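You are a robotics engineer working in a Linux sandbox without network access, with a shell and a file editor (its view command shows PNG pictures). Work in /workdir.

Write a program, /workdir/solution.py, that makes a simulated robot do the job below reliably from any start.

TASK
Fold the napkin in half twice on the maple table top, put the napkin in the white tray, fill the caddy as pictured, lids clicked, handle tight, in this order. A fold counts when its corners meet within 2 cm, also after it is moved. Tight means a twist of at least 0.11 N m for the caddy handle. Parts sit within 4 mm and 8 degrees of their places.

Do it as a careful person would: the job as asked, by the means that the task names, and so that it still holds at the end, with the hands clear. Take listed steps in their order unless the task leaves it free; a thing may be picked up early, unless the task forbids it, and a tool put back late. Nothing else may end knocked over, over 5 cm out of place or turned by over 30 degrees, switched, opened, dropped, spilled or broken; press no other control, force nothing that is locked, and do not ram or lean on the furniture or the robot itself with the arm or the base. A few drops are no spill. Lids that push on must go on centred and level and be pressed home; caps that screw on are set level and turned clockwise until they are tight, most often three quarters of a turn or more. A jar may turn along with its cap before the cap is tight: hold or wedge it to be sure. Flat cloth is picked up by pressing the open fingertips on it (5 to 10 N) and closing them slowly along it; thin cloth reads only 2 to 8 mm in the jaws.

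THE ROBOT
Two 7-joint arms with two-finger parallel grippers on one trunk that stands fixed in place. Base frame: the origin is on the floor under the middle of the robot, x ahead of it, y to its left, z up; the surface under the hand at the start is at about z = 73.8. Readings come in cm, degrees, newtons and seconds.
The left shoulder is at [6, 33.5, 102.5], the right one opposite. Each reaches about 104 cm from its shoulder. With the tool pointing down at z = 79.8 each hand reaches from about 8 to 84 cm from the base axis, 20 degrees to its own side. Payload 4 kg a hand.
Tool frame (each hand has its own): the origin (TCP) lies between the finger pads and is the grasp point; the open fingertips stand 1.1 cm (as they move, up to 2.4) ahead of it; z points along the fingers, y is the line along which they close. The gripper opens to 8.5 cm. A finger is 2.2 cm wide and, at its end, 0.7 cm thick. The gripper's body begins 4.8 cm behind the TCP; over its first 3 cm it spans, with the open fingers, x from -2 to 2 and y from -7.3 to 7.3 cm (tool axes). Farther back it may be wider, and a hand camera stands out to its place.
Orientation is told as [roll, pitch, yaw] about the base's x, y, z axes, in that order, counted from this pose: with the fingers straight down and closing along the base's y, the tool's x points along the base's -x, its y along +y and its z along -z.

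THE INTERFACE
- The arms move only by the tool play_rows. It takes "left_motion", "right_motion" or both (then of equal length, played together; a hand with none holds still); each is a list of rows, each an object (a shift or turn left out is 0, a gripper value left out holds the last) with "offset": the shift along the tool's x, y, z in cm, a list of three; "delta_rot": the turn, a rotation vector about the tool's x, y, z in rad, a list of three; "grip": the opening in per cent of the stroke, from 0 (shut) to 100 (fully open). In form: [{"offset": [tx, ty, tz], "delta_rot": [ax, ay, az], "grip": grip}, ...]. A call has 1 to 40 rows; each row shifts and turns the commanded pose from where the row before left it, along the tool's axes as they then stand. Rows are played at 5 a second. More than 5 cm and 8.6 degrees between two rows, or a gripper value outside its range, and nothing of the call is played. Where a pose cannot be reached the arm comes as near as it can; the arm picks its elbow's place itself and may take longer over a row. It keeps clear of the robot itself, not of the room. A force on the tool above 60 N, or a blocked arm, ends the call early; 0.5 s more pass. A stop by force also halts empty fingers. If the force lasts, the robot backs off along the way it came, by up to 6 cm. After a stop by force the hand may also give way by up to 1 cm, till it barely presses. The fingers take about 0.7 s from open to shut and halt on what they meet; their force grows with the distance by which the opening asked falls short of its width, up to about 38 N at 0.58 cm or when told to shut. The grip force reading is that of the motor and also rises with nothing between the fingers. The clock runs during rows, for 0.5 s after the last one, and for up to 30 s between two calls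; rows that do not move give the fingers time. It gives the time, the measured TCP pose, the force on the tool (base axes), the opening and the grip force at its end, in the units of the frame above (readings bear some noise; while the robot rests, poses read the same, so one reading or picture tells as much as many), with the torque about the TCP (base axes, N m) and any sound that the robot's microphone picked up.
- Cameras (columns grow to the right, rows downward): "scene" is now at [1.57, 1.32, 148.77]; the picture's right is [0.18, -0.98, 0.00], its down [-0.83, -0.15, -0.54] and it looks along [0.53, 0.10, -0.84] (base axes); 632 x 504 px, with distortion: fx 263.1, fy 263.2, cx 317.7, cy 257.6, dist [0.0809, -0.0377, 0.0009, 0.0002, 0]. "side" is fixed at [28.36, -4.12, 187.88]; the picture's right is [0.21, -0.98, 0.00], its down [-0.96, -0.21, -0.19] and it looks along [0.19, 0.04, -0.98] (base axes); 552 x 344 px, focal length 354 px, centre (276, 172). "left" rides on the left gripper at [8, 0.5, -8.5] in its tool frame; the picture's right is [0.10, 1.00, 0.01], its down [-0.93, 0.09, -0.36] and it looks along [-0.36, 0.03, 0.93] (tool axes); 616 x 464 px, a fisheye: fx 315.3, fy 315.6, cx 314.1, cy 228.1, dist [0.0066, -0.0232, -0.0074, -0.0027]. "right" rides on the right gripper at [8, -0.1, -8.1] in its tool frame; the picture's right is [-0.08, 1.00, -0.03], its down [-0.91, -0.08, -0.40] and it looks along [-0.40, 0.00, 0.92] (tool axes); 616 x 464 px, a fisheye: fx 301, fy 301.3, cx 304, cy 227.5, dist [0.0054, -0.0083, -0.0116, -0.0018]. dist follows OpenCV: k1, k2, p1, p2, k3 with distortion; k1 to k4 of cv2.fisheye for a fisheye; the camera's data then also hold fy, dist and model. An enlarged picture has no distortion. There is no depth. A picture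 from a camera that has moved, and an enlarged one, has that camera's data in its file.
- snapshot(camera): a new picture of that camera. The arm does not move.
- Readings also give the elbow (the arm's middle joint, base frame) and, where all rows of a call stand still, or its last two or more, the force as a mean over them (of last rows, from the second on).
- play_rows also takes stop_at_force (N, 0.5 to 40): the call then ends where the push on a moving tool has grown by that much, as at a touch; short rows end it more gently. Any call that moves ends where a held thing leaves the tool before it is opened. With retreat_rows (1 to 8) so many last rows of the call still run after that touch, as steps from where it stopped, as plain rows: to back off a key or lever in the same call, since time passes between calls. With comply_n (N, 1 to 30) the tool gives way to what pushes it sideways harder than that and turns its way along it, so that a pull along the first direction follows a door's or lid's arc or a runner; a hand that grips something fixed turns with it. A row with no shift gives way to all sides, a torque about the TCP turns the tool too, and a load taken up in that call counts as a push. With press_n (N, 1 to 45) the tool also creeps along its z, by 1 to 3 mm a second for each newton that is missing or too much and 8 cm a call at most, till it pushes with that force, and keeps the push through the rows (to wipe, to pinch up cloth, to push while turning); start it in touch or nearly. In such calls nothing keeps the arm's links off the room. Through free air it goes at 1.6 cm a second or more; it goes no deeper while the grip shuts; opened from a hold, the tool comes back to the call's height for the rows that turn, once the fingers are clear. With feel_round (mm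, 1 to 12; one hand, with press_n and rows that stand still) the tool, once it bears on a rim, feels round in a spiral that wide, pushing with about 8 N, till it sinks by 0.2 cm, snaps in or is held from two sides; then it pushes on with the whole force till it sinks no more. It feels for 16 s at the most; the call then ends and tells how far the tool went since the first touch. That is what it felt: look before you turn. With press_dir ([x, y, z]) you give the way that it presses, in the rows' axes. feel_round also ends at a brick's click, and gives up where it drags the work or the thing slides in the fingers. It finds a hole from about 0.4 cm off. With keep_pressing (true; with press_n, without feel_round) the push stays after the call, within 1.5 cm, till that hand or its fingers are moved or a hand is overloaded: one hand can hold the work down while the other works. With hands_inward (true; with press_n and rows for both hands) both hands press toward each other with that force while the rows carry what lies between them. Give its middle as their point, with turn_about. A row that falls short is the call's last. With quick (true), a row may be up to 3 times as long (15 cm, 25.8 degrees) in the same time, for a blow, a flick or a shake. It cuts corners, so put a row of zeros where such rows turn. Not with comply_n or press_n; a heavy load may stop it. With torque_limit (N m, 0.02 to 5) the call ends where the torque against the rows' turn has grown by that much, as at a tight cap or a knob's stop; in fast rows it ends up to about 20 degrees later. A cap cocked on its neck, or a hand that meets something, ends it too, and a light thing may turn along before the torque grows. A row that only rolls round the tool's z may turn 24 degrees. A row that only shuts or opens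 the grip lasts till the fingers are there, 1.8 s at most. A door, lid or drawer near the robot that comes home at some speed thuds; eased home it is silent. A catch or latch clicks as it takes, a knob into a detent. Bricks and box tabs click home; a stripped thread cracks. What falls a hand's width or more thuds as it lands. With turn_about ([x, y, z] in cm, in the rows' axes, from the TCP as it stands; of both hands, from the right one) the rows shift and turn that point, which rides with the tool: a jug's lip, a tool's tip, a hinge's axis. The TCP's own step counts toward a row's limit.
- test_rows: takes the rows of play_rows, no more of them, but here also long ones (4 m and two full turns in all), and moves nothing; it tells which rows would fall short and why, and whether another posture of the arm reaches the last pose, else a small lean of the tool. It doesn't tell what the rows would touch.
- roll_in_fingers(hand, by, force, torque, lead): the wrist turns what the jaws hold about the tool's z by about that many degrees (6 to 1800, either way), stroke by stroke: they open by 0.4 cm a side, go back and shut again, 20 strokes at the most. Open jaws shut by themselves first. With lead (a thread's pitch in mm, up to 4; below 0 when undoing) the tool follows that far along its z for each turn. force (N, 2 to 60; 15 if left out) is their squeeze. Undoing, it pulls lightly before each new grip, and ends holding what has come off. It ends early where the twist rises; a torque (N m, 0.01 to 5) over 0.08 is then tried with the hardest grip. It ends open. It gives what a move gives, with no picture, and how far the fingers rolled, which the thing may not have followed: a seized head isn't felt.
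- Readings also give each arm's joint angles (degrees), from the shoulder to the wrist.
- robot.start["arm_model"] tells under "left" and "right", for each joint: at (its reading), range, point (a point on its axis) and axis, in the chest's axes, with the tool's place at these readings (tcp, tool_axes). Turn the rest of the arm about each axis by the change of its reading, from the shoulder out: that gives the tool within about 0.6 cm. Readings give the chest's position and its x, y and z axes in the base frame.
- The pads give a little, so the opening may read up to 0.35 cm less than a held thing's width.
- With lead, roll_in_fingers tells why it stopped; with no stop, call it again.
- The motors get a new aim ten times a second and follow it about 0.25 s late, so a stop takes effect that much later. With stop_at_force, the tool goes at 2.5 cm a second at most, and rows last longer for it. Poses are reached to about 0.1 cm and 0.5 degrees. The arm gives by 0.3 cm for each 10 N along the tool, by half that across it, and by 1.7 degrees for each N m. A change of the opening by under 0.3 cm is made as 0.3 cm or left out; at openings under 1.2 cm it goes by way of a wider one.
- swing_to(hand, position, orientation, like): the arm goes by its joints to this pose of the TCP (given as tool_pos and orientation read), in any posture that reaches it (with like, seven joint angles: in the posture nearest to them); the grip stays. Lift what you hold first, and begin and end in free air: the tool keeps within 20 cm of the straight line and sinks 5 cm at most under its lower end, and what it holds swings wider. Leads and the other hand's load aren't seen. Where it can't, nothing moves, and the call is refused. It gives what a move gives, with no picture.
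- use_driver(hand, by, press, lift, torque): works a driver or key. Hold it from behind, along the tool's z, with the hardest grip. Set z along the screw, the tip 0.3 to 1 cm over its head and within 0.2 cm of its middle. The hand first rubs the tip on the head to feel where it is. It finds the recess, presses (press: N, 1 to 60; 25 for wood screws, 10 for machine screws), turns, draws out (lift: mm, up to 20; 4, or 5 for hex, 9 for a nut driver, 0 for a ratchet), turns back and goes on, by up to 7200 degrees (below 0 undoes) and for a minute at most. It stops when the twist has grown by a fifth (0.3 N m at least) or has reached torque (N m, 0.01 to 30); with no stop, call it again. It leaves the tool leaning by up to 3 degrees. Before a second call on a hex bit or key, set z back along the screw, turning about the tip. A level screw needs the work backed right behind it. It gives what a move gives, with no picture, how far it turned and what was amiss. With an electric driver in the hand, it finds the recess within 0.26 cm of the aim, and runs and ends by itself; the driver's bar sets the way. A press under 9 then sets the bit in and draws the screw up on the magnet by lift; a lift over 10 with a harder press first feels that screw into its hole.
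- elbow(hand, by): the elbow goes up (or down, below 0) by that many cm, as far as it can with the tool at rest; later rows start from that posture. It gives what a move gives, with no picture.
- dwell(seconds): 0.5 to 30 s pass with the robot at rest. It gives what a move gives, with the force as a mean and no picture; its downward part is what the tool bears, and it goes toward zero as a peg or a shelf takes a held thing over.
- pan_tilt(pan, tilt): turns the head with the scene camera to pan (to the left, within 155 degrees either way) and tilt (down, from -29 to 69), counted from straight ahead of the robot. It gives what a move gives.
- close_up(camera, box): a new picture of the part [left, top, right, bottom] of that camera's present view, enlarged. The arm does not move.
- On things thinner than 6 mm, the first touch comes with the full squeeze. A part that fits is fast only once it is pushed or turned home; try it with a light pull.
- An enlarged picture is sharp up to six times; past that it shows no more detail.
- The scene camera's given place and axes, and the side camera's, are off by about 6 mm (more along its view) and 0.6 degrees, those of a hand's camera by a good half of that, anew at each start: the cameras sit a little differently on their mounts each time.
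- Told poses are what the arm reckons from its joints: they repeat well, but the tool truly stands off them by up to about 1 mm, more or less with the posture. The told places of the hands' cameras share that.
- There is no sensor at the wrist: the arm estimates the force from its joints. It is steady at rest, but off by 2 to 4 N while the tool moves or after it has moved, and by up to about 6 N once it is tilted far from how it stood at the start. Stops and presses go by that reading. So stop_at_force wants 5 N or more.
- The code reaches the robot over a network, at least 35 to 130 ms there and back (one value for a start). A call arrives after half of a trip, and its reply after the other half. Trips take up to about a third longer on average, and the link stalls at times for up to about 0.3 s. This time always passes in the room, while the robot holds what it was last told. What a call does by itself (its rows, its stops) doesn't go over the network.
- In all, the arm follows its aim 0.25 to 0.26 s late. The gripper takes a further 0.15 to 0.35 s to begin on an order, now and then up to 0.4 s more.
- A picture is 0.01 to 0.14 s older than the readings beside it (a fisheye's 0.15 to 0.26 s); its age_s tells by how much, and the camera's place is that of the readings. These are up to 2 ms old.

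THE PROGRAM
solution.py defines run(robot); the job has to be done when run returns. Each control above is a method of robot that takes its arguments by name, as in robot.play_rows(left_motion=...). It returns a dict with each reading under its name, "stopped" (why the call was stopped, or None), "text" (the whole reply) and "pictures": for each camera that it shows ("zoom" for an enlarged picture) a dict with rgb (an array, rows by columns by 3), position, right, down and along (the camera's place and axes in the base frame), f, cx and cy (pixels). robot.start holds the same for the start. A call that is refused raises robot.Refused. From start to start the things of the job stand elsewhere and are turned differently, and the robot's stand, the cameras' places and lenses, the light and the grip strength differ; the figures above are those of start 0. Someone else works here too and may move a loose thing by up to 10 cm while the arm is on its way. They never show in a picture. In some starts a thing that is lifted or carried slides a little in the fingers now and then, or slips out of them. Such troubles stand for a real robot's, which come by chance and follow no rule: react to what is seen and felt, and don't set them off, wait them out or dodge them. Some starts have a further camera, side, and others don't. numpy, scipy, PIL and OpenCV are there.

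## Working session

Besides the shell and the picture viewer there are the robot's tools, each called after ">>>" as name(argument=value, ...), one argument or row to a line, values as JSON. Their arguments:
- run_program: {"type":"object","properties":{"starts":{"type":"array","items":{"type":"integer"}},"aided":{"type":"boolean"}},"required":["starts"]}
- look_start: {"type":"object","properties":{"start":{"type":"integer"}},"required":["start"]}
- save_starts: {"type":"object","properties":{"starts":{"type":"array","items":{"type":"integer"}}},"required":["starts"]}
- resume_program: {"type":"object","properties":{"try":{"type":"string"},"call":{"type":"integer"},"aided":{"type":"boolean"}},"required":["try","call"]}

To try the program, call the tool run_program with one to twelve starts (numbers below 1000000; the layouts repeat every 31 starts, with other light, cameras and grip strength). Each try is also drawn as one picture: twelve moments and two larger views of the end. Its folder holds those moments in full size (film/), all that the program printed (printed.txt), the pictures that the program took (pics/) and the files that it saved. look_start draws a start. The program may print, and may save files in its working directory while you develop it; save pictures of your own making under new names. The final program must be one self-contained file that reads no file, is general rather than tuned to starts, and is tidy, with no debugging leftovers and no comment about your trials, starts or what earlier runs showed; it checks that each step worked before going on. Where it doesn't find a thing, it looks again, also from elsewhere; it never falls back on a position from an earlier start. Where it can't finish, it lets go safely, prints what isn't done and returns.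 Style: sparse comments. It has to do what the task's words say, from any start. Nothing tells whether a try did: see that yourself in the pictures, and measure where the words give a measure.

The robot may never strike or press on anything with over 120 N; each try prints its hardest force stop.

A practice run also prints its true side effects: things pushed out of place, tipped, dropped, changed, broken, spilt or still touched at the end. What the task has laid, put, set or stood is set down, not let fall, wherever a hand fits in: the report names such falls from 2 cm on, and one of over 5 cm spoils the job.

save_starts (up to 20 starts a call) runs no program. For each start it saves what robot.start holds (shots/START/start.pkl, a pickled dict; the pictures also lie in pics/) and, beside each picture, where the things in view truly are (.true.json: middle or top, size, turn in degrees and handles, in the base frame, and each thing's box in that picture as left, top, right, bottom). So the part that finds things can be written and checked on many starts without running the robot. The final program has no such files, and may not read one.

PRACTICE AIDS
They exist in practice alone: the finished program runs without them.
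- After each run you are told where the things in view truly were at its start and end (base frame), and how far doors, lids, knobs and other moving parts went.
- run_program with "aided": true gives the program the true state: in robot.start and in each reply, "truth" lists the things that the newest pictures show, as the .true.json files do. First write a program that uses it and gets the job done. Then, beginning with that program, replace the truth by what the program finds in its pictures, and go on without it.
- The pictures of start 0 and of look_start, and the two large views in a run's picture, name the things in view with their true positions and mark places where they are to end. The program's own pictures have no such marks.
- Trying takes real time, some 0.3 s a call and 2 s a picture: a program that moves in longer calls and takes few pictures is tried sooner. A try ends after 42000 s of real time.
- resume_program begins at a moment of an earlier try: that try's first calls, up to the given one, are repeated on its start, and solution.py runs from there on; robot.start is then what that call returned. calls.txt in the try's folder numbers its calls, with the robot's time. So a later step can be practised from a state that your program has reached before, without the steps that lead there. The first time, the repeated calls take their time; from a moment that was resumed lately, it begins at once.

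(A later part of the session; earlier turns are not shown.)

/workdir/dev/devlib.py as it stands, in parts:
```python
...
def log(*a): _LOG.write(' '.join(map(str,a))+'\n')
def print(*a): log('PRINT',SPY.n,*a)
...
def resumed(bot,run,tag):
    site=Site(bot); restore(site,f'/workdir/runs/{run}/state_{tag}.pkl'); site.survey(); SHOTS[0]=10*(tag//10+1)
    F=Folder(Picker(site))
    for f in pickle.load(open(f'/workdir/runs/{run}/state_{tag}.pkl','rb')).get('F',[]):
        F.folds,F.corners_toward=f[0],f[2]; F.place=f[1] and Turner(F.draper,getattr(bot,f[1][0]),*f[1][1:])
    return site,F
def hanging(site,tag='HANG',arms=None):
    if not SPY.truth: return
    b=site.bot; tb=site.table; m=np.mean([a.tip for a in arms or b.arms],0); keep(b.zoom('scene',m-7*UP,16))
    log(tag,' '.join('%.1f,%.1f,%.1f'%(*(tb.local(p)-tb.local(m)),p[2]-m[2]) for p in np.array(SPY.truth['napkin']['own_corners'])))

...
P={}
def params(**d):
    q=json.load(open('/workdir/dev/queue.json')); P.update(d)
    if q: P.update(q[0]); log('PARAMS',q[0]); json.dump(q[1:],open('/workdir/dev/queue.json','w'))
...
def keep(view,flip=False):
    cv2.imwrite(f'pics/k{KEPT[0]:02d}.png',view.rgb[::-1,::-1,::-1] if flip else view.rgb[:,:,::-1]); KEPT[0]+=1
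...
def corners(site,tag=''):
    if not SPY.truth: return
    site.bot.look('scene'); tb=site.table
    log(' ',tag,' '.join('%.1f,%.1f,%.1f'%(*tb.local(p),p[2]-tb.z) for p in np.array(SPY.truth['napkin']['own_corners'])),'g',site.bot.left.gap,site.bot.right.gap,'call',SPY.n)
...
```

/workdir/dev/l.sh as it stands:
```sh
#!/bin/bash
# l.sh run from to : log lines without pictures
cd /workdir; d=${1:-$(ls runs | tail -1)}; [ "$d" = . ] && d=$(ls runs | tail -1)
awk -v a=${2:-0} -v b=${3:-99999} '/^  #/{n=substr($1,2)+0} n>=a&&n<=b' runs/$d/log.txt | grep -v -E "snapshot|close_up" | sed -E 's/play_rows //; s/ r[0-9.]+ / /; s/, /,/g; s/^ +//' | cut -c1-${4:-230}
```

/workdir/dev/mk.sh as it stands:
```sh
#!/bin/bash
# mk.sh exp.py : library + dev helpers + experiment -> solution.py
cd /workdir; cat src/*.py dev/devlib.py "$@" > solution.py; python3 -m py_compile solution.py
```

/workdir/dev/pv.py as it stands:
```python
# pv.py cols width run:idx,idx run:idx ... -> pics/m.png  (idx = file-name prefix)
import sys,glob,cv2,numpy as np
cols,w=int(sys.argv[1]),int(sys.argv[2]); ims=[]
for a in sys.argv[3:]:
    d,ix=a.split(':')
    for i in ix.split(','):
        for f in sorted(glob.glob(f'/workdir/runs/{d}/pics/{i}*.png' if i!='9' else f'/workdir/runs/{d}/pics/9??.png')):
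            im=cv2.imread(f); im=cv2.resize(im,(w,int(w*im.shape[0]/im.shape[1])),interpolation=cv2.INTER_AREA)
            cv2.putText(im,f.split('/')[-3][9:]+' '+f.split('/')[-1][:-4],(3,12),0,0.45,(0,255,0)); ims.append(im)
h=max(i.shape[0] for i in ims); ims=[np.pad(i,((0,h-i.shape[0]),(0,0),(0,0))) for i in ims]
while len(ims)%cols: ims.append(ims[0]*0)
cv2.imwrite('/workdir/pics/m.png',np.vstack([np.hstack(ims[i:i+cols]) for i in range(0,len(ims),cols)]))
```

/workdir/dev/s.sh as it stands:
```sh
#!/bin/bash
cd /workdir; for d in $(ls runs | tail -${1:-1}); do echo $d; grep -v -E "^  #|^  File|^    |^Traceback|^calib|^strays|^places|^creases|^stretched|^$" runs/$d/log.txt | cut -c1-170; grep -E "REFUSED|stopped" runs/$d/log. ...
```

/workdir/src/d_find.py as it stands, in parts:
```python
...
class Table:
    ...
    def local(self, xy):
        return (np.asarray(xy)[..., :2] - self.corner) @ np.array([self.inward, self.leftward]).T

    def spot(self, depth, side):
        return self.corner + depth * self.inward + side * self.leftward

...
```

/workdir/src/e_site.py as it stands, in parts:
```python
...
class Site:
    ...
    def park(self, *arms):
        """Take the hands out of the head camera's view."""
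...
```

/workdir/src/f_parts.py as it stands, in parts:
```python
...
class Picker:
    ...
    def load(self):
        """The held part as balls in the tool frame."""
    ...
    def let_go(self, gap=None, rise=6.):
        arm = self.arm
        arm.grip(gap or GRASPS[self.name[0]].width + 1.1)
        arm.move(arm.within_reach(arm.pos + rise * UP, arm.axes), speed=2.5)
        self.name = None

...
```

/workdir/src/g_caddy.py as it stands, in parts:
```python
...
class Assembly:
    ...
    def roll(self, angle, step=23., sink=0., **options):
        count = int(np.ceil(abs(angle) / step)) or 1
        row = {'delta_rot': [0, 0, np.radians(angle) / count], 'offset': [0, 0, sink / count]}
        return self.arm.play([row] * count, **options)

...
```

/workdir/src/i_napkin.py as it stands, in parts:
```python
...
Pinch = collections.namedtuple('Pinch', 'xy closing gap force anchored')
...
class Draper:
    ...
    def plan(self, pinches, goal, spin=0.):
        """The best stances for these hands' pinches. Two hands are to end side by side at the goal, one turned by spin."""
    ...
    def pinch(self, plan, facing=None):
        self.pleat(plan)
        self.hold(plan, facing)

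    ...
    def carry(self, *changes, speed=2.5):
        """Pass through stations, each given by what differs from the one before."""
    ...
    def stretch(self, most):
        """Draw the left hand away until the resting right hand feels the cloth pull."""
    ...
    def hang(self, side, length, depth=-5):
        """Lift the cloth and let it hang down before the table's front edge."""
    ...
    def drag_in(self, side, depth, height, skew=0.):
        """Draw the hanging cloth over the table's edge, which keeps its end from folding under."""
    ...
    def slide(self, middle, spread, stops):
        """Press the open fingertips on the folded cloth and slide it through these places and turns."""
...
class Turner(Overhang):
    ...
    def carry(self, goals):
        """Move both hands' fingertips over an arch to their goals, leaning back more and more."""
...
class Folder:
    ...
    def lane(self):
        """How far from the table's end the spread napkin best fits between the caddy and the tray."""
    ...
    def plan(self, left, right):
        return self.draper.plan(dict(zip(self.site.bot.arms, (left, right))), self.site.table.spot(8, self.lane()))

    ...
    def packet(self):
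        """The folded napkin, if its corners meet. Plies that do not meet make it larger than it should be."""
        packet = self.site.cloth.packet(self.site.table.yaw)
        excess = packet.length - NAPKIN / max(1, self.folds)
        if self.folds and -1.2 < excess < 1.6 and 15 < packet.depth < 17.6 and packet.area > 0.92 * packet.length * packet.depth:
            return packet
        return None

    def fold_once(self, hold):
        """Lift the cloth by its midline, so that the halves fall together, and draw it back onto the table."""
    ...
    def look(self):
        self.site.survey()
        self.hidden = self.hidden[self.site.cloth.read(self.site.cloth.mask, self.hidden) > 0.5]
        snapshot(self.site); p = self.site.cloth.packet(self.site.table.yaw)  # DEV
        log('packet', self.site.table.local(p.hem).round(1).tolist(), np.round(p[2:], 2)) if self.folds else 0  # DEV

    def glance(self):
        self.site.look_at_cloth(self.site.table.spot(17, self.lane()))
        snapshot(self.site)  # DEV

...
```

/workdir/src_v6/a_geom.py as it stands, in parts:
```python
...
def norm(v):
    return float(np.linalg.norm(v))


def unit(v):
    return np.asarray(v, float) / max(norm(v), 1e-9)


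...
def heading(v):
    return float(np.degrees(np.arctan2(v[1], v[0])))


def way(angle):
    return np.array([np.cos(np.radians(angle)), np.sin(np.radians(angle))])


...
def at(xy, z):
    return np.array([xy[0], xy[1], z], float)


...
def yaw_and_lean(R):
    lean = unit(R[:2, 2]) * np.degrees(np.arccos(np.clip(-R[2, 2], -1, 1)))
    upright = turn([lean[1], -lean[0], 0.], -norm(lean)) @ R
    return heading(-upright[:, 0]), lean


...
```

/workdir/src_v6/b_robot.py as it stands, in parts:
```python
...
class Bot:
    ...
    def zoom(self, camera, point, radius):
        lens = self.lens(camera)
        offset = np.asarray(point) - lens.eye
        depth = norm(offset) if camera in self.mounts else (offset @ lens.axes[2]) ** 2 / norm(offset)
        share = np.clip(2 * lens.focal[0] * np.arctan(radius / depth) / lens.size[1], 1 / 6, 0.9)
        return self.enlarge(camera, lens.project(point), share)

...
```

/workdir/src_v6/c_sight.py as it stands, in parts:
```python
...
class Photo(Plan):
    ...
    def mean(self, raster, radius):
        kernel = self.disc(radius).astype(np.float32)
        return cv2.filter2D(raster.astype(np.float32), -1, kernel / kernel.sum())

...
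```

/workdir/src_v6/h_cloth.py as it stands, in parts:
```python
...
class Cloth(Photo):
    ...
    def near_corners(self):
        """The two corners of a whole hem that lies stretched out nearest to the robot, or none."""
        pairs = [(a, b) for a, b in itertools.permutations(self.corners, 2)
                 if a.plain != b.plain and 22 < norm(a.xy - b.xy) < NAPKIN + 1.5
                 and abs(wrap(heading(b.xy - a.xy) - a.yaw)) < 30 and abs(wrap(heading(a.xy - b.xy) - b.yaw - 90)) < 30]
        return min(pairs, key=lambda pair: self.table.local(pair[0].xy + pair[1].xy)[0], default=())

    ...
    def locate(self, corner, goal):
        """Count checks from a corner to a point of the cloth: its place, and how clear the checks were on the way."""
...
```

View /workdir/pics/m.png

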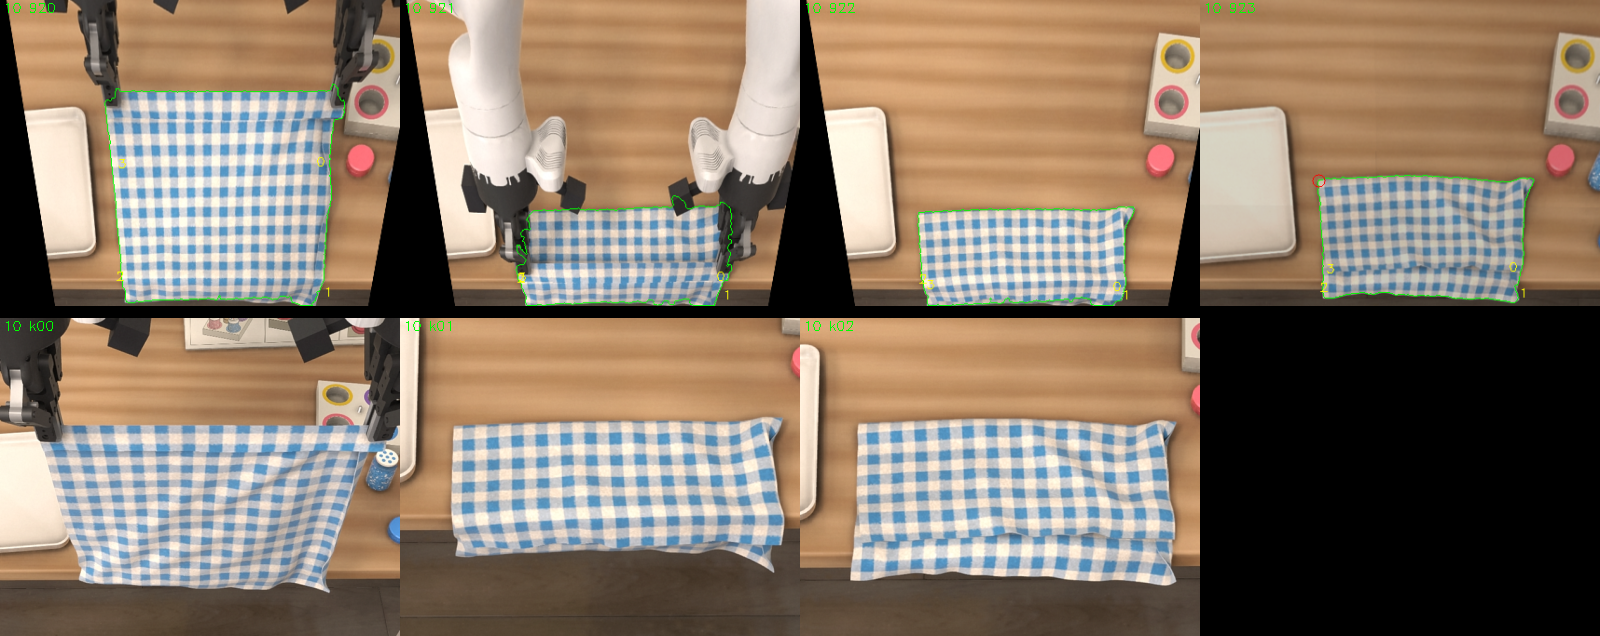

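```bash
cd /workdir && grep -h stretched runs/087*/log.txt runs/088*/log.txt; dev/l.sh 088_start10 179 186 250; grep -h "stretched" runs/083*/log.txt runs/061*/log.txt | awk '$4>27' | tr '\n' '|'; python3 - <<'E'
import pickle,glob,numpy as np,re
for f in sorted(glob.glob('/workdir/runs/083_start*/view_*.pkl')+glob.glob('/workdir/runs/08[4-8]_start*/view_*.pkl')):
    d,n=pickle.load(open(f,'rb'))
    if n and n['lies_open']>0.55:
        c=np.array(n['own_corners']); print(f[14:],np.linalg.norm(c-np.roll(c,-1,0),axis=1).round(1))
import json
t=json.load(open(glob.glob('/workdir/shots/10/pics/*scene*.true.json')[0]))
print([x for x in (t if isinstance(t,list) else t.get('things',t)) if 'napkin' in str(x)][:1])
E
```

```text
stretched 27.0 -> 29.5 pull 3.0 1
stretched 26.8 -> 29.4 pull 3.0 1
#179  t375.3 L [53.83,4.95,109.5] [-0.4,-0.2,81.0] F[0.1,-2.0,-0.8] g0.2 j[18,38,-31,48,19,98,58] R [50.93,-21.7,109.47] [0.2,0.4,-89.0] F[-0.9,0.8,-0.5] g0.29 j[-12,26,-43,71,17,89,62] 
#180 {'stop_at_force': 5} t378.9 L [54.18,8.1,109.57] [-0.4,0.4,80.6] F[0.1,-4.1,1.1] g0.2 j[13,36,-32,52,18,96,62] stopped in row 15 (left hand): the force on the tool changed by as much as was asked; the commanded pose now lies on the row's line,as
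stretched 26.8 -> 29.4 pull 3.0 1
#181  t379.7 L [54.22,8.01,109.57] [-0.4,0.1,81.0] F[0.5,-3.2,1.4] g0.2 j[14,36,-32,52,18,96,61] 
#182  t381.5 L [41.15,7.5,109.5] [-0.2,0.1,81.0] F[1.0,-2.9,0.9] g0.2 j[12,20,-35,77,11,86,53] R [37.93,-21.68,109.46] [0.3,0.4,-88.8] F[0.1,1.9,-0.5] g0.29 j[-23,6,-46,93,4,82,67] 
HANG -0.4,-14.2,-1.8 -2.0,-15.0,-27.3 0.1,15.8,-27.5 -0.4,15.6,-1.6
#184  t384.5 L [41.0,7.56,80.7] [-0.2,0.2,81.0] F[-0.2,-4.2,-0.2] g0.2 j[18,38,-26,107,25,40,41] R [37.9,-21.78,80.57] [0.1,0.6,-88.9] F[0.0,1.6,0.8] g0.29 j[-4,32,-31,125,32,30,40] 
#185  t387.5 L [56.82,5.87,80.36] [23.6,1.3,81.1] F[-0.5,-4.4,1.5] g0.2 j[17,71,-28,38,16,96,66] R [53.92,-23.46,80.25] [-29.8,3.8,-90.2] F[-0.6,1.8,-0.3] g0.29 j[-7,66,-34,59,19,90,69] 
#186  t389.2 L [64.14,5.05,85.56] [7.9,0.2,81.1] F[-1.0,-2.1,-0.7] g0.2 j[18,65,-26,36,20,89,66] R [61.04,-24.21,85.56] [-9.9,1.9,-89.3] F[-1.2,2.6,0.2] g0.29 j[-8,55,-34,64,24,78,68] 
stretched 24.0 -> 30.9 pull 0.0 1|stretched 19.2 -> 27.6 pull 2.2 1|stretched 24.0 -> 31.1 pull 0.1 1|stretched 26.9 -> 30.5 pull 4.0 1|stretched 33.4 -> 33.1 pull 0.0 0|stretched 23.8 -> 30.9 pull 1.4 1|stretched 23.8 -> 30.7 pull 1.6 1|stretched 25.1 -> 30.9 pull 0.6 1|stretched 24.0 -> 31.0 pull -0.5 1|stretched 29.4 -> 31.0 pull -0.3 6|stretched 24.0 -> 30.8 pull 0.2 1|stretched 24.7 -> 30.5 pull 4.2 1|stretched 24.0 -> 31.0 pull -0.1 1|stretched 21.9 -> 28.1 pull 1.1 1|stretched 24.1 -> 30.9 pull 0.4 1|stretched 24.0 -> 31.0 pull 0.1 1|stretched 23.7 -> 27.5 pull 2.7 1|stretched 24.0 -> 30.9 pull 0.1 1|stretched 19.8 -> 27.8 pull 2.4 1|stretched 24.4 -> 27.4 pull 2.0 1|stretched 24.5 -> 27.4 pull 1.5 1|stretched 27.8 -> 29.1 pull 2.4 1|stretched 16.8 -> 31.0 pull 0.5 2|stretched 23.6 -> 31.1 pull 1.0 1|stretched 22.4 -> 27.3 pull 1.5 1|stretched 17.9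 -> 31.0 pull 0.0 1|stretched 21.8 -> 30.7 pull 4.6 1|stretched 26.4 -> 29.5 pull 0.8 1|stretched 24.4 -> 30.1 pull 3.5 1|stretched 25.2 -> 30.9 pull -0.0 1|stretched 22.9 -> 27.6 pull 1.1 1|stretched 21.1 -> 27.1 pull 4.7 1|stretched 30.8 -> 31.0 pull 0.7 1|stretched 22.8 -> 30.2 pull 2.6 1|stretched 26.6 -> 30.9 pull 0.5 1|stretched 21.0 -> 27.5 pull 2.1 1|stretched 23.2 -> 31.0 pull 0.9 1|stretched 22.4 -> 29.9 pull 2.1 1|stretched 20.4 -> 31.0 pull -0.1 1|stretched 25.2 -> 31.0 pull 1.5 1|stretched 18.1 -> 30.8 pull -0.4 1|stretched 21.8 -> 27.4 pull 1.4 1|087_start10/view_20.pkl [22.9 32.  23.3 30.2]
088_start10/view_20.pkl [24.1 31.2 22.5 30. ]
[{'name': 'napkin', 'centre': [68.8, -8.8, 75.2], 'corners': [[78.7, -19.7, 73.2], [71.8, -0.4, 78.2], [61.9, 1.9, 75.1], [70.7, -23.2, 74.7]], 'top_z': 80.8, 'own_corners': [[61.9, 1.9, 75.1], [64.6, -6.7, 73.2], [78.7, -19.7, 73.2], [65.1, -6.8, 75.2]], 'lies_open': 0.23, 'box': [282, 226, 341, 257]}]
```

```bash
cd /workdir && python3 dev/pv.py 3 630 088_start10:k00,k02 087_start10:k01 && echo ok
```

```text
ok
```

View /workdir/pics/m.png

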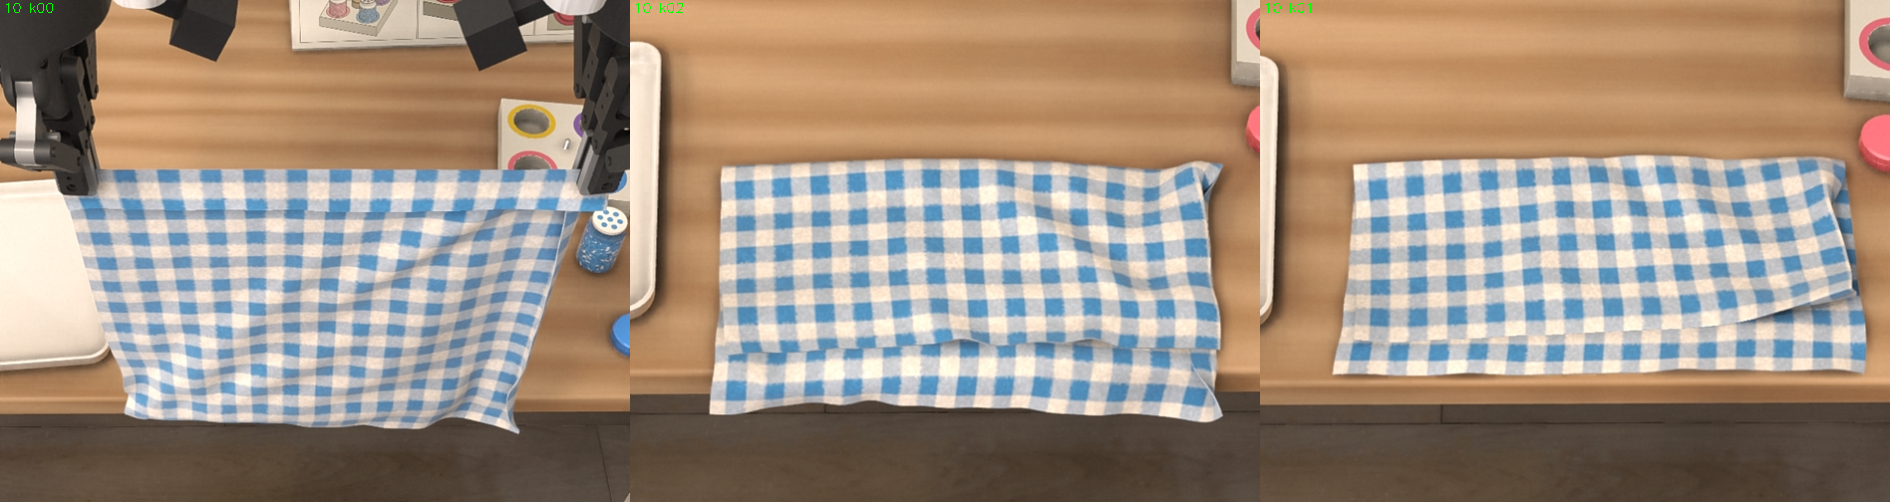

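```bash
cd /workdir
cat > dev/u2.py <<'E'
@guarded
def run(bot):
    params(run='083_start29',tag=5,centre=3.6,gap=4.7,pitch=-15,high=1.3,back=5.0,over=5.5)
    site,F=resumed(bot,P['run'],P['tag']); tb=site.table; L,R=bot.arms; D=F.draper
    a,b=site.cloth.near_corners(); lane=F.lane(); hem=-P['over']
    if tb.local(a.xy)[0]<0.5:
        m=(a.xy+b.xy)/2+21*tb.inward; D.slide(m,tb.yaw+90,[(m+3*tb.inward,0)]); site.park(); F.glance(); a,b=site.cloth.near_corners()
    log('hem',norm(a.xy-b.xy))
    pin=[Pinch(c.xy+P['centre']*way(c.yaw+90*e)+0.85*way(c.yaw+90*(1-e)),c.yaw+90*e,P['gap'],14,True) for c,e in ((a,1),(b,0))]
    D.pinch(min(F.plan(*pin),F.plan(*pin[::-1]),key=lambda p:p.cost))
    D.hang(lane,33,8); D.stretch(31); D.carry(dict(xy=tb.spot(-5,lane))); hanging(site)
    D.drag_in(lane,hem+26.1,4.5)
    corners(site,'half')
    D.carry(*[dict(xy=tb.spot(hem+P['back']+d,lane),height=h,pitch=P['pitch']) for d,h in ((17,8),(13,10),(10.5,10),(8,8.7),(5,5.8),(2.3,3.2),(0,P['high']))],speed=1.5)
    corners(site,'over'); log('tips',[tb.local(x.tip).round(1).tolist() for x in bot.arms],[round(yaw_and_lean(x.axes)[1]@tb.inward) for x in bot.arms])
    D.let_go(bot.arms)
    F.folds=1; F.glance(); keep(bot.zoom('scene',at(tb.spot(4,lane),tb.z),15))
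    m=tb.spot(hem+10,lane); D.slide(m,tb.yaw+90,[(m+(1.5-hem)*tb.inward,0)]); site.park()
    F.look(); keep(bot.zoom('scene',at(tb.spot(8,lane),tb.z),15))
E
dev/mk.sh dev/u2.py
```

```text
(no output)
```

>>> resume_program(
  try="083_start29",
  call=120,
  aided=true,
)

```text
start 29: the program ran to its end; ended at 311 s after 55 calls; force stops 0; side effects: none; picture: runs/089_start29/film.png
truly, at the start (base frame, cm): napkin middle [48.3, 6.0, 76.9], its own corners [[44.6, 18.7, 76.2], [42.5, 8.9, 74.8], [57.5, -2.0, 74.8], [43.6, 9.2, 79.1]], 21% lying open; maple table top top [60.6, 42.9, 74.8], turned -93.0 degrees; tray top [55.7, 34.8, 75.2], turned -122.0 degrees; sprinkle caddy middle [51.9, -22.0, 76.6], turned -96.0 degrees; pink sprinkle shaker middle [33.8, -16.0, 77.8], turned 10.0 degrees; blue sprinkle shaker middle [39.4, -23.1, 77.8], turned 50.0 degrees; yellow sprinkle shaker middle [27.3, 1.8, 77.8], turned -50.0 degrees; purple sprinkle shaker middle [41.0, -36.0, 77.8], turned -99.0 degrees; pink shaker lid middle [37.1, 4.9, 75.5], turned 48.0 degrees; blue shaker lid middle [55.6, -33.0, 75.5], turned -99.0 degrees; yellow shaker lid middle [34.6, -10.1, 75.5], turned -133.0 degrees; purple shaker lid middle [30.5, -22.2, 75.5], turned 132.0 degrees; caddy handle middle [29.9, -31.8, 76.2], turned 25.0 degrees; white tray middle [55.7, 34.8, 75.8], turned -122.0 degrees; caddy leaflet middle [75.0, -10.0, 88.0], turned -91.0 degrees
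truly, at the end (base frame, cm): napkin middle [32.0, 3.9, 75.1], its own corners [[23.0, 19.6, 75.3], [22.1, -10.6, 74.8], [27.4, -11.7, 74.9], [25.6, 18.5, 75.0]], 51% lying open; maple table top top [60.6, 42.9, 74.8], turned -93.0 degrees; tray top [55.7, 34.8, 75.2], turned -122.0 degrees; sprinkle caddy middle [51.9, -22.0, 76.6], turned -96.0 degrees; pink sprinkle shaker middle [48.1, -33.3, 77.8], turned -23.0 degrees; blue sprinkle shaker middle [39.4, -23.1, 77.8], turned 50.0 degrees; yellow sprinkle shaker middle [39.2, -30.0, 77.8], turned -53.0 degrees; purple sprinkle shaker middle [41.0, -36.0, 77.8], turned -99.0 degrees; pink shaker lid middle [61.9, -35.0, 75.5], turned -14.0 degrees; blue shaker lid middle [55.6, -33.0, 75.5], turned -99.0 degrees; yellow shaker lid middle [36.0, -34.8, 75.5], turned -176.0 degrees; purple shaker lid middle [30.5, -22.2, 75.5], turned 132.0 degrees; caddy handle middle [29.9, -31.8, 76.2], turned 25.0 degrees; white pack middle [36.7, 57.6, 75.8], turned -116.0 degrees; pink pack middle [40.0, 65.0, 75.8], turned -91.0 degrees; blue pack middle [53.1, 57.8, 75.8], turned -101.0 degrees
```

```bash
cd /workdir && dev/s.sh 1 && python3 dev/pv.py 3 520 $(ls runs | tail -1):k && echo ok
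```

```text
089_start29
slide left 2
NAP 10 call 136 0.89
hem 31.350358849620847
pinched 12 [('left', [4.2, 58.0], 0.2), ('right', [5.4, 28.2], 0.52)]
HANG 0.3,15.8,-28.1 0.3,-15.0,-27.9 -1.1,-16.1,-1.4 -1.1,16.2,-1.6
  half -0.2,59.5,-6.2 0.0,28.1,-6.2 19.0,27.3,4.1 19.1,59.8,3.5 g 0.2 0.2 call 152
  over -0.4,59.6,-6.6 0.0,28.2,-6.4 -1.6,27.6,0.1 -1.8,59.7,-0.1 g 0.2 0.2 call 154
tips [[-0.5, 59.1], [-0.6, 28.1]] [-15, -14]
NAP 11 call 159 0.37 -0.1,59.6,-6.7 0.3,28.2,-6.4 -0.6,27.8,-1.6 -0.8,58.4,-4.1 near [2.9 4.9 4.9 2.9] spread 32.2
slide left 3
NAP 12 call 174 0.51 -1.5,58.7,0.5 -1.0,28.5,0.0 4.4,27.7,0.1 1.1,57.7,0.2 near [2.8 5.4 5.4 2.8] spread 31.6
packet [[-1.6, 58.7], [-1.0, 27.6]] [ 31.12  17.26 550.28]
 t305.3 
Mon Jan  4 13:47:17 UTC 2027
ok
```

View /workdir/pics/m.png

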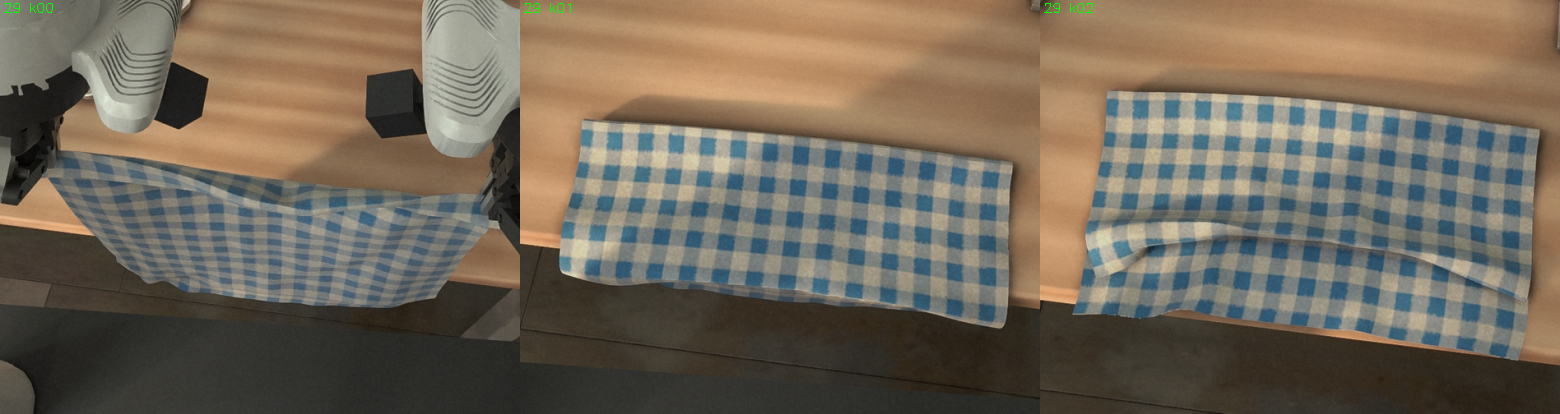

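```bash
cd /workdir
cat > dev/u2.py <<'E'
@guarded
def run(bot):
    params(run='083_start29',tag=5,at=(2.6,2.6),dir=45,gap=4.7,pitch=-15,high=1.3,back=3.0,wiggle=0,most=31.5)
    site,F=resumed(bot,P['run'],P['tag']); tb=site.table; L,R=bot.arms; D=F.draper
    a,b=site.cloth.near_corners(); lane=F.lane()
    if tb.local(a.xy)[0]<0.5:
        m=(a.xy+b.xy)/2+21*tb.inward; D.slide(m,tb.yaw+90,[(m+3*tb.inward,0)]); site.park(); F.glance(); a,b=site.cloth.near_corners()
    pin=[Pinch(c.xy+P['at'][0]*way(c.yaw+90*e)+P['at'][1]*way(c.yaw+90*(1-e)),c.yaw+90*e+(1-2*e)*P['dir'],P['gap'],14,True) for c,e in ((a,1),(b,0))]
    D.pinch(min(F.plan(*pin),F.plan(*pin[::-1]),key=lambda p:p.cost))
    D.hang(lane,33,8); D.stretch(P['most']); hanging(site); D.carry(dict(xy=tb.spot(-5,lane)))
    D.drag_in(lane,14,5); D.carry(dict(xy=tb.spot(29-P['back'],lane),height=10,pitch=-10),speed=1.5)
    F.glance(); corners(site,'half'); hem=site.cloth.packet(tb.yaw); log('hem',tb.local(hem.hem).round(1).tolist())
    goal=hem.hem.mean(0)+P['back']*way(hem.yaw); w=P['wiggle']
    end=[(0,2.6),(w,0.5),(0,0.45)] if w else [(2.4,3.2),(0,P['high'])]
    D.carry(*[dict(xy=goal+d*way(hem.yaw),height=h,yaw=hem.yaw,pitch=P['pitch']) for d,h in [(14,11.5),(11.5,11),(8.5,9),(5.3,5.8)]+end],speed=1.5)
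    corners(site,'over'); log('tips',[tb.local(x.tip).round(1).tolist() for x in bot.arms],[round(yaw_and_lean(x.axes)[1]@tb.inward) for x in bot.arms])
    keep(bot.zoom('scene',at(goal+4*tb.inward,tb.z),15))
    D.let_go(bot.arms)
    F.folds=1; F.glance(); keep(bot.zoom('scene',at(goal+4*tb.inward,tb.z),15))
E
sed -i 's/|^stretched//' dev/s.sh; dev/mk.sh dev/u2.py; echo '[{},{"at":[0.85,3.6],"dir":90,"back":0.9},{"at":[3.6,0.85],"dir":0,"back":4.2,"wiggle":2.5}]' > dev/queue.json
```

```text
(no output)
```

>>> resume_program(
  try="083_start29",
  call=120,
  aided=true,
)

```text
start 29: the program ran to its end; ended at 294 s after 40 calls; force stops 0; side effects: none; picture: runs/090_start29/film.png
truly, at the start (base frame, cm): napkin middle [48.3, 6.0, 76.9], its own corners [[44.6, 18.7, 76.2], [42.5, 8.9, 74.8], [57.5, -2.0, 74.8], [43.6, 9.2, 79.1]], 21% lying open; maple table top top [60.6, 42.9, 74.8], turned -93.0 degrees; tray top [55.7, 34.8, 75.2], turned -122.0 degrees; sprinkle caddy middle [51.9, -22.0, 76.6], turned -96.0 degrees; pink sprinkle shaker middle [33.8, -16.0, 77.8], turned 10.0 degrees; blue sprinkle shaker middle [39.4, -23.1, 77.8], turned 50.0 degrees; yellow sprinkle shaker middle [27.3, 1.8, 77.8], turned -50.0 degrees; purple sprinkle shaker middle [41.0, -36.0, 77.8], turned -99.0 degrees; pink shaker lid middle [37.1, 4.9, 75.5], turned 48.0 degrees; blue shaker lid middle [55.6, -33.0, 75.5], turned -99.0 degrees; yellow shaker lid middle [34.6, -10.1, 75.5], turned -133.0 degrees; purple shaker lid middle [30.5, -22.2, 75.5], turned 132.0 degrees; caddy handle middle [29.9, -31.8, 76.2], turned 25.0 degrees; white tray middle [55.7, 34.8, 75.8], turned -122.0 degrees; caddy leaflet middle [75.0, -10.0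, 88.0], turned -91.0 degrees
truly, at the end (base frame, cm): napkin middle [34.4, 7.3, 75.0], its own corners [[30.1, 24.9, 74.8], [24.2, -6.7, 74.8], [26.0, -5.3, 74.9], [32.1, 21.5, 74.9]], 51% lying open; maple table top top [60.6, 42.9, 74.8], turned -93.0 degrees; tray top [55.7, 34.8, 75.2], turned -122.0 degrees; sprinkle caddy middle [51.9, -22.0, 76.6], turned -96.0 degrees; pink sprinkle shaker middle [48.1, -33.3, 77.8], turned -23.0 degrees; blue sprinkle shaker middle [39.4, -23.1, 77.8], turned 50.0 degrees; yellow sprinkle shaker middle [39.2, -30.0, 77.8], turned -53.0 degrees; purple sprinkle shaker middle [41.0, -36.0, 77.8], turned -99.0 degrees; pink shaker lid middle [61.9, -35.0, 75.5], turned -14.0 degrees; blue shaker lid middle [55.6, -33.0, 75.5], turned -99.0 degrees; yellow shaker lid middle [36.0, -34.8, 75.5], turned -176.0 degrees; purple shaker lid middle [30.5, -22.2, 75.5], turned 132.0 degrees; caddy handle middle [29.9, -31.8, 76.2], turned 25.0 degrees; white pack middle [36.7, 57.6, 75.8], turned -116.0 degrees; pink pack middle [40.0, 65.0, 75.8], turned -91.0 degrees; blue pack middle [53.1, 57.8, 75.8], turned -101.0 degrees
```

>>> resume_program(
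  try="083_start29",
  call=120,
  aided=true,
)

```text
start 29: the program ran to its end; ended at 289 s after 40 calls; force stops 0; side effects: none; picture: runs/091_start29/film.png
truly, at the start (base frame, cm): napkin middle [48.3, 6.0, 76.9], its own corners [[44.6, 18.7, 76.2], [42.5, 8.9, 74.8], [57.5, -2.0, 74.8], [43.6, 9.2, 79.1]], 21% lying open; maple table top top [60.6, 42.9, 74.8], turned -93.0 degrees; tray top [55.7, 34.8, 75.2], turned -122.0 degrees; sprinkle caddy middle [51.9, -22.0, 76.6], turned -96.0 degrees; pink sprinkle shaker middle [33.8, -16.0, 77.8], turned 10.0 degrees; blue sprinkle shaker middle [39.4, -23.1, 77.8], turned 50.0 degrees; yellow sprinkle shaker middle [27.3, 1.8, 77.8], turned -50.0 degrees; purple sprinkle shaker middle [41.0, -36.0, 77.8], turned -99.0 degrees; pink shaker lid middle [37.1, 4.9, 75.5], turned 48.0 degrees; blue shaker lid middle [55.6, -33.0, 75.5], turned -99.0 degrees; yellow shaker lid middle [34.6, -10.1, 75.5], turned -133.0 degrees; purple shaker lid middle [30.5, -22.2, 75.5], turned 132.0 degrees; caddy handle middle [29.9, -31.8, 76.2], turned 25.0 degrees; white tray middle [55.7, 34.8, 75.8], turned -122.0 degrees; caddy leaflet middle [75.0, -10.0, 88.0], turned -91.0 degrees
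truly, at the end (base frame, cm): napkin middle [37.7, 5.5, 75.1], its own corners [[31.5, 22.3, 74.8], [28.9, -9.6, 74.9], [29.0, -6.4, 74.9], [31.6, 18.3, 75.1]], 51% lying open; maple table top top [60.6, 42.9, 74.8], turned -93.0 degrees; tray top [55.7, 34.8, 75.2], turned -122.0 degrees; sprinkle caddy middle [51.9, -22.0, 76.6], turned -96.0 degrees; pink sprinkle shaker middle [48.1, -33.3, 77.8], turned -23.0 degrees; blue sprinkle shaker middle [39.4, -23.1, 77.8], turned 50.0 degrees; yellow sprinkle shaker middle [39.2, -30.0, 77.8], turned -53.0 degrees; purple sprinkle shaker middle [41.0, -36.0, 77.8], turned -99.0 degrees; pink shaker lid middle [61.9, -35.0, 75.5], turned -14.0 degrees; blue shaker lid middle [55.6, -33.0, 75.5], turned -99.0 degrees; yellow shaker lid middle [36.0, -34.8, 75.5], turned -176.0 degrees; purple shaker lid middle [30.5, -22.2, 75.5], turned 132.0 degrees; caddy handle middle [29.9, -31.8, 76.2], turned 25.0 degrees; white pack middle [36.7, 57.6, 75.8], turned -116.0 degrees; pink pack middle [40.0, 65.0, 75.8], turned -91.0 degrees; blue pack middle [53.1, 57.8, 75.8], turned -101.0 degrees
```

>>> resume_program(
  try="083_start29",
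  call=120,
  aided=true,
)

```text
start 29: the program ran to its end; ended at 294 s after 45 calls; force stops 0; side effects: none; picture: runs/092_start29/film.png
truly, at the start (base frame, cm): napkin middle [48.3, 6.0, 76.9], its own corners [[44.6, 18.7, 76.2], [42.5, 8.9, 74.8], [57.5, -2.0, 74.8], [43.6, 9.2, 79.1]], 21% lying open; maple table top top [60.6, 42.9, 74.8], turned -93.0 degrees; tray top [55.7, 34.8, 75.2], turned -122.0 degrees; sprinkle caddy middle [51.9, -22.0, 76.6], turned -96.0 degrees; pink sprinkle shaker middle [33.8, -16.0, 77.8], turned 10.0 degrees; blue sprinkle shaker middle [39.4, -23.1, 77.8], turned 50.0 degrees; yellow sprinkle shaker middle [27.3, 1.8, 77.8], turned -50.0 degrees; purple sprinkle shaker middle [41.0, -36.0, 77.8], turned -99.0 degrees; pink shaker lid middle [37.1, 4.9, 75.5], turned 48.0 degrees; blue shaker lid middle [55.6, -33.0, 75.5], turned -99.0 degrees; yellow shaker lid middle [34.6, -10.1, 75.5], turned -133.0 degrees; purple shaker lid middle [30.5, -22.2, 75.5], turned 132.0 degrees; caddy handle middle [29.9, -31.8, 76.2], turned 25.0 degrees; white tray middle [55.7, 34.8, 75.8], turned -122.0 degrees; caddy leaflet middle [75.0, -10.0, 88.0], turned -91.0 degrees
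truly, at the end (base frame, cm): napkin middle [34.5, 3.3, 75.0], its own corners [[27.0, 19.8, 75.0], [25.3, -11.9, 74.8], [28.5, -12.5, 74.9], [30.3, 19.9, 74.9]], 52% lying open; maple table top top [60.6, 42.9, 74.8], turned -93.0 degrees; tray top [55.7, 34.8, 75.2], turned -122.0 degrees; sprinkle caddy middle [51.9, -22.0, 76.6], turned -96.0 degrees; pink sprinkle shaker middle [48.1, -33.3, 77.8], turned -23.0 degrees; blue sprinkle shaker middle [39.4, -23.1, 77.8], turned 50.0 degrees; yellow sprinkle shaker middle [39.2, -30.0, 77.8], turned -53.0 degrees; purple sprinkle shaker middle [41.0, -36.0, 77.8], turned -99.0 degrees; pink shaker lid middle [61.9, -35.0, 75.5], turned -14.0 degrees; blue shaker lid middle [55.6, -33.0, 75.5], turned -99.0 degrees; yellow shaker lid middle [36.0, -34.8, 75.5], turned -176.0 degrees; purple shaker lid middle [30.5, -22.2, 75.5], turned 132.0 degrees; caddy handle middle [29.9, -31.8, 76.2], turned 25.0 degrees; white pack middle [36.7, 57.6, 75.8], turned -116.0 degrees; pink pack middle [40.0, 65.0, 75.8], turned -91.0 degrees; blue pack middle [53.1, 57.8, 75.8], turned -101.0 degrees
```

```bash
cd /workdir && dev/s.sh 3 && python3 dev/pv.py 3 480 $(ls runs | tail -3 | sed 's/$/:k/') && echo ok
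```

```text
090_start29
PARAMS {}
slide left 2
NAP 10 call 136 0.89
pinched 19 [('left', [3.2, 56.1], 0.2), ('right', [4.2, 30.1], 0.36)]
stretched 22.4 -> 24.8 pull 1.9 1
HANG 3.3,18.7,-26.5 2.4,-12.1,-29.5 -1.4,-12.7,-1.0 0.0,13.1,-1.5
NAP 11 call 150 0.72
  half 6.0,63.8,0.0 1.4,32.4,0.0 24.5,30.9,9.2 25.8,56.6,8.6 g 0.2 0.16 call 151
hem [[5.6, 63.7], [1.2, 31.7]]
  over 5.3,64.3,0.0 0.9,32.6,0.0 3.1,35.0,0.5 7.7,60.6,0.2 g 0.2 0.16 call 153
tips [[8.1, 59.6], [4.7, 35.1]] [-34, -13]
NAP 12 call 159 0.51 5.3,64.3,0.0 0.9,32.5,0.0 2.7,34.0,0.1 7.5,61.0,0.1 near [3.9 2.3 2.3 3.9] spread 32.1
 t293.7 
091_start29
PARAMS {'at': [0.85, 3.6], 'dir': 90, 'back': 0.9}
slide left 2
NAP 10 call 136 0.89
pinched 12 [('left', [1.7, 55.0], 0.16), ('right', [2.4, 31.0], 0.16)]
stretched 19.2 -> 22.0 pull 2.0 1
HANG 1.0,17.1,-27.1 1.9,-13.6,-28.9 -0.7,-11.1,-1.6 -0.1,12.4,-0.4
NAP 11 call 150 0.71
  half 8.0,61.6,0.1 5.7,29.8,0.0 27.2,32.2,8.5 27.9,56.0,9.6 g 0.16 0.16 call 151
hem [[7.5, 61.5], [5.5, 29.4]]
  over 7.0,61.8,0.1 5.7,29.8,0.1 5.9,33.7,0.1 8.0,58.0,0.3 g 0.16 0.16 call 153
tips [[8.1, 56.3], [6.8, 34.5]] [-29, -14]
NAP 12 call 159 0.51 6.9,61.8,0.0 5.8,29.8,0.1 5.7,33.0,0.1 7.1,57.8,0.3 near [4.  3.2 3.2 4. ] spread 32.0
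 t288.3 
092_start29
PARAMS {'at': [3.6, 0.85], 'dir': 0, 'back': 4.2, 'wiggle': 2.5}
slide left 2
NAP 10 call 136 0.89
pinched 12 [('left', [4.2, 58.0], 0.2), ('right', [5.2, 28.4], 0.64)]
stretched 29.6 -> 31.4 pull 0.6 6
HANG 0.7,15.8,-28.0 1.0,-15.3,-27.9 -0.3,-16.5,-1.7 -1.1,16.3,-1.7
NAP 11 call 155 0.67
  half 3.4,59.1,0.2 3.6,27.6,0.0 23.5,27.1,9.0 23.4,59.9,8.6 g 0.2 0.2 call 156
hem [[3.2, 59.0], [3.5, 27.1]]
  over 2.0,58.9,0.1 1.3,27.8,0.0 6.2,26.6,0.1 5.9,59.4,0.1 g 0.2 0.2 call 158
tips [[7.7, 58.8], [7.7, 27.4]] [-14, -14]
NAP 12 call 164 0.52 2.5,59.1,0.2 2.3,27.4,0.0 5.5,26.9,0.1 5.8,59.4,0.1 near [3.3 3.3 3.3 3.3] spread 32.4
 t293.3 
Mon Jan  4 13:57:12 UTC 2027
ok
```

View /workdir/pics/m.png

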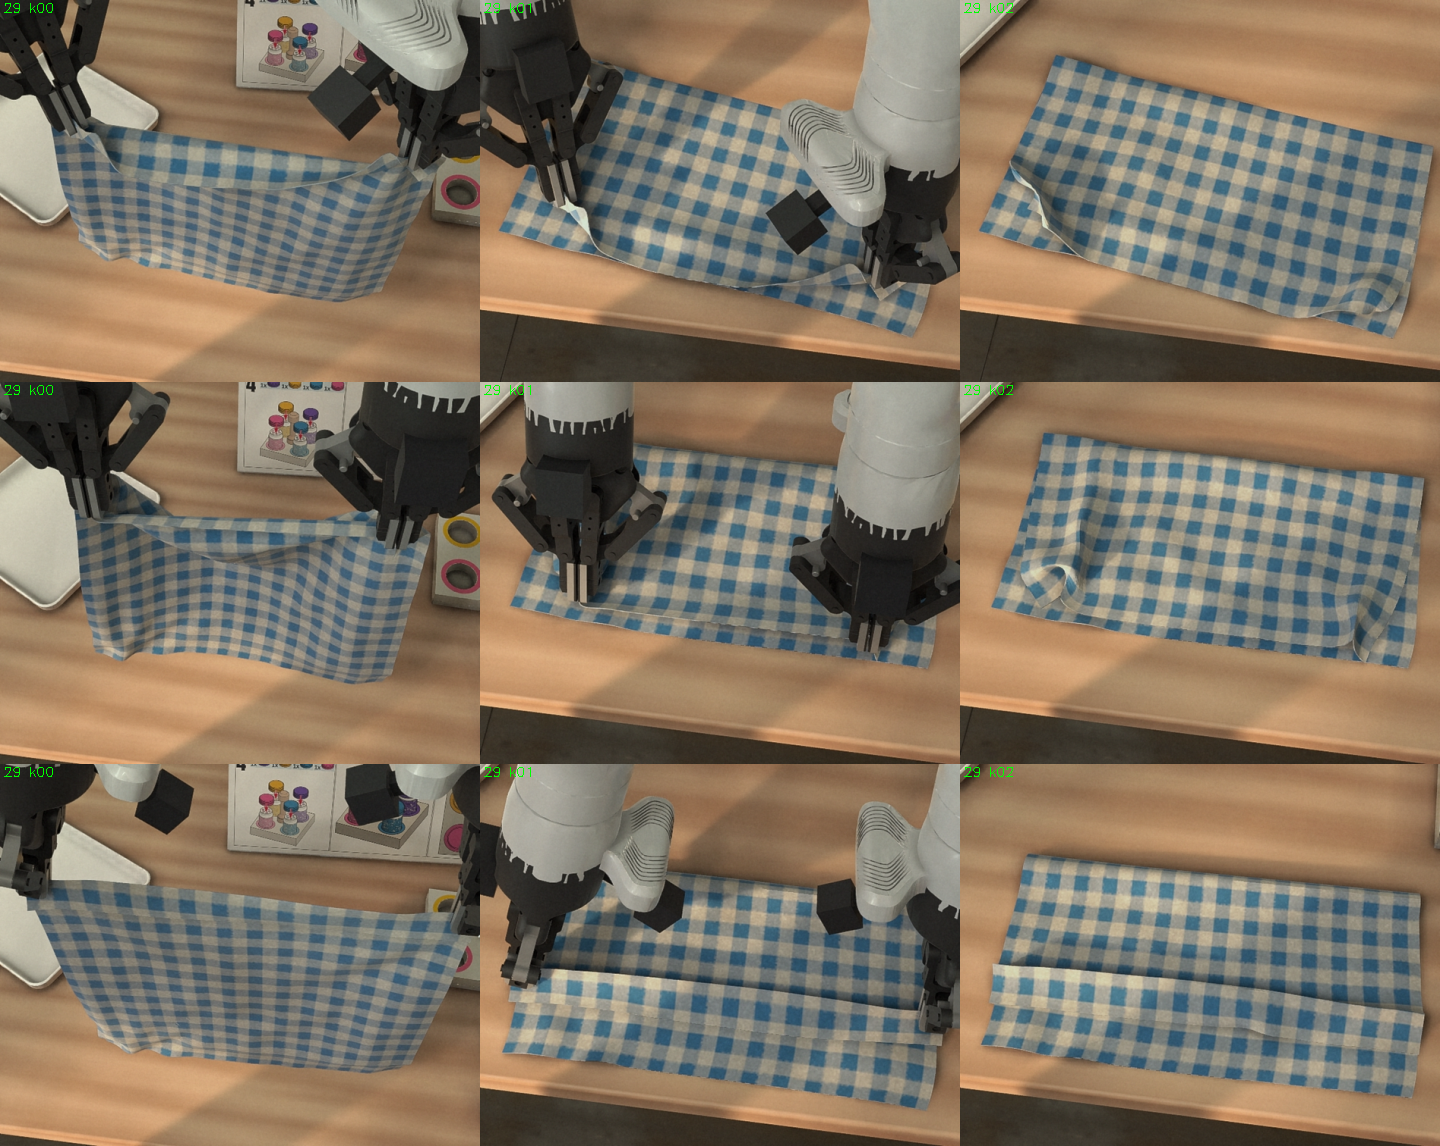

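```bash
cd /workdir
cat > dev/u3.py <<'E'
@guarded
def run(bot):
    params(run='083_start29',tag=5,inset=0.85,gap=4.7,bias=0.13,off=(0,0))
    site,F=resumed(bot,P['run'],P['tag']); tb=site.table; L,R=bot.arms; D=F.draper
    cs=site.cloth.near_corners()
    ends=[site.cloth.locate(c,np.array([2.7,16])[::o]) for c,o in zip(cs,(1,-1))]; log('clear',[round(e[1],2) for e in ends])
    a,b=ends[0][0],ends[1][0]; u=unit(a-b); k=2.7-P['inset']
    pin=[Pinch(xy+(o-P['bias'])*tb.inward,heading(u)+90,P['gap'],14,False) for xy,o in zip((a+k*u,b-k*u),P['off'])]
    F.fold_once(min(F.plan(*pin),F.plan(*pin[::-1]),key=lambda p:p.cost))
    F.glance(); keep(bot.zoom('scene',at(tb.spot(8,F.lane()),tb.z),15)); log(np.round(site.cloth.packet(tb.yaw)[2:],2))
E
dev/mk.sh dev/u3.py; echo '[{},{"off":[0.35,-0.35]}]' > dev/queue.json
```

```text
(no output)
```

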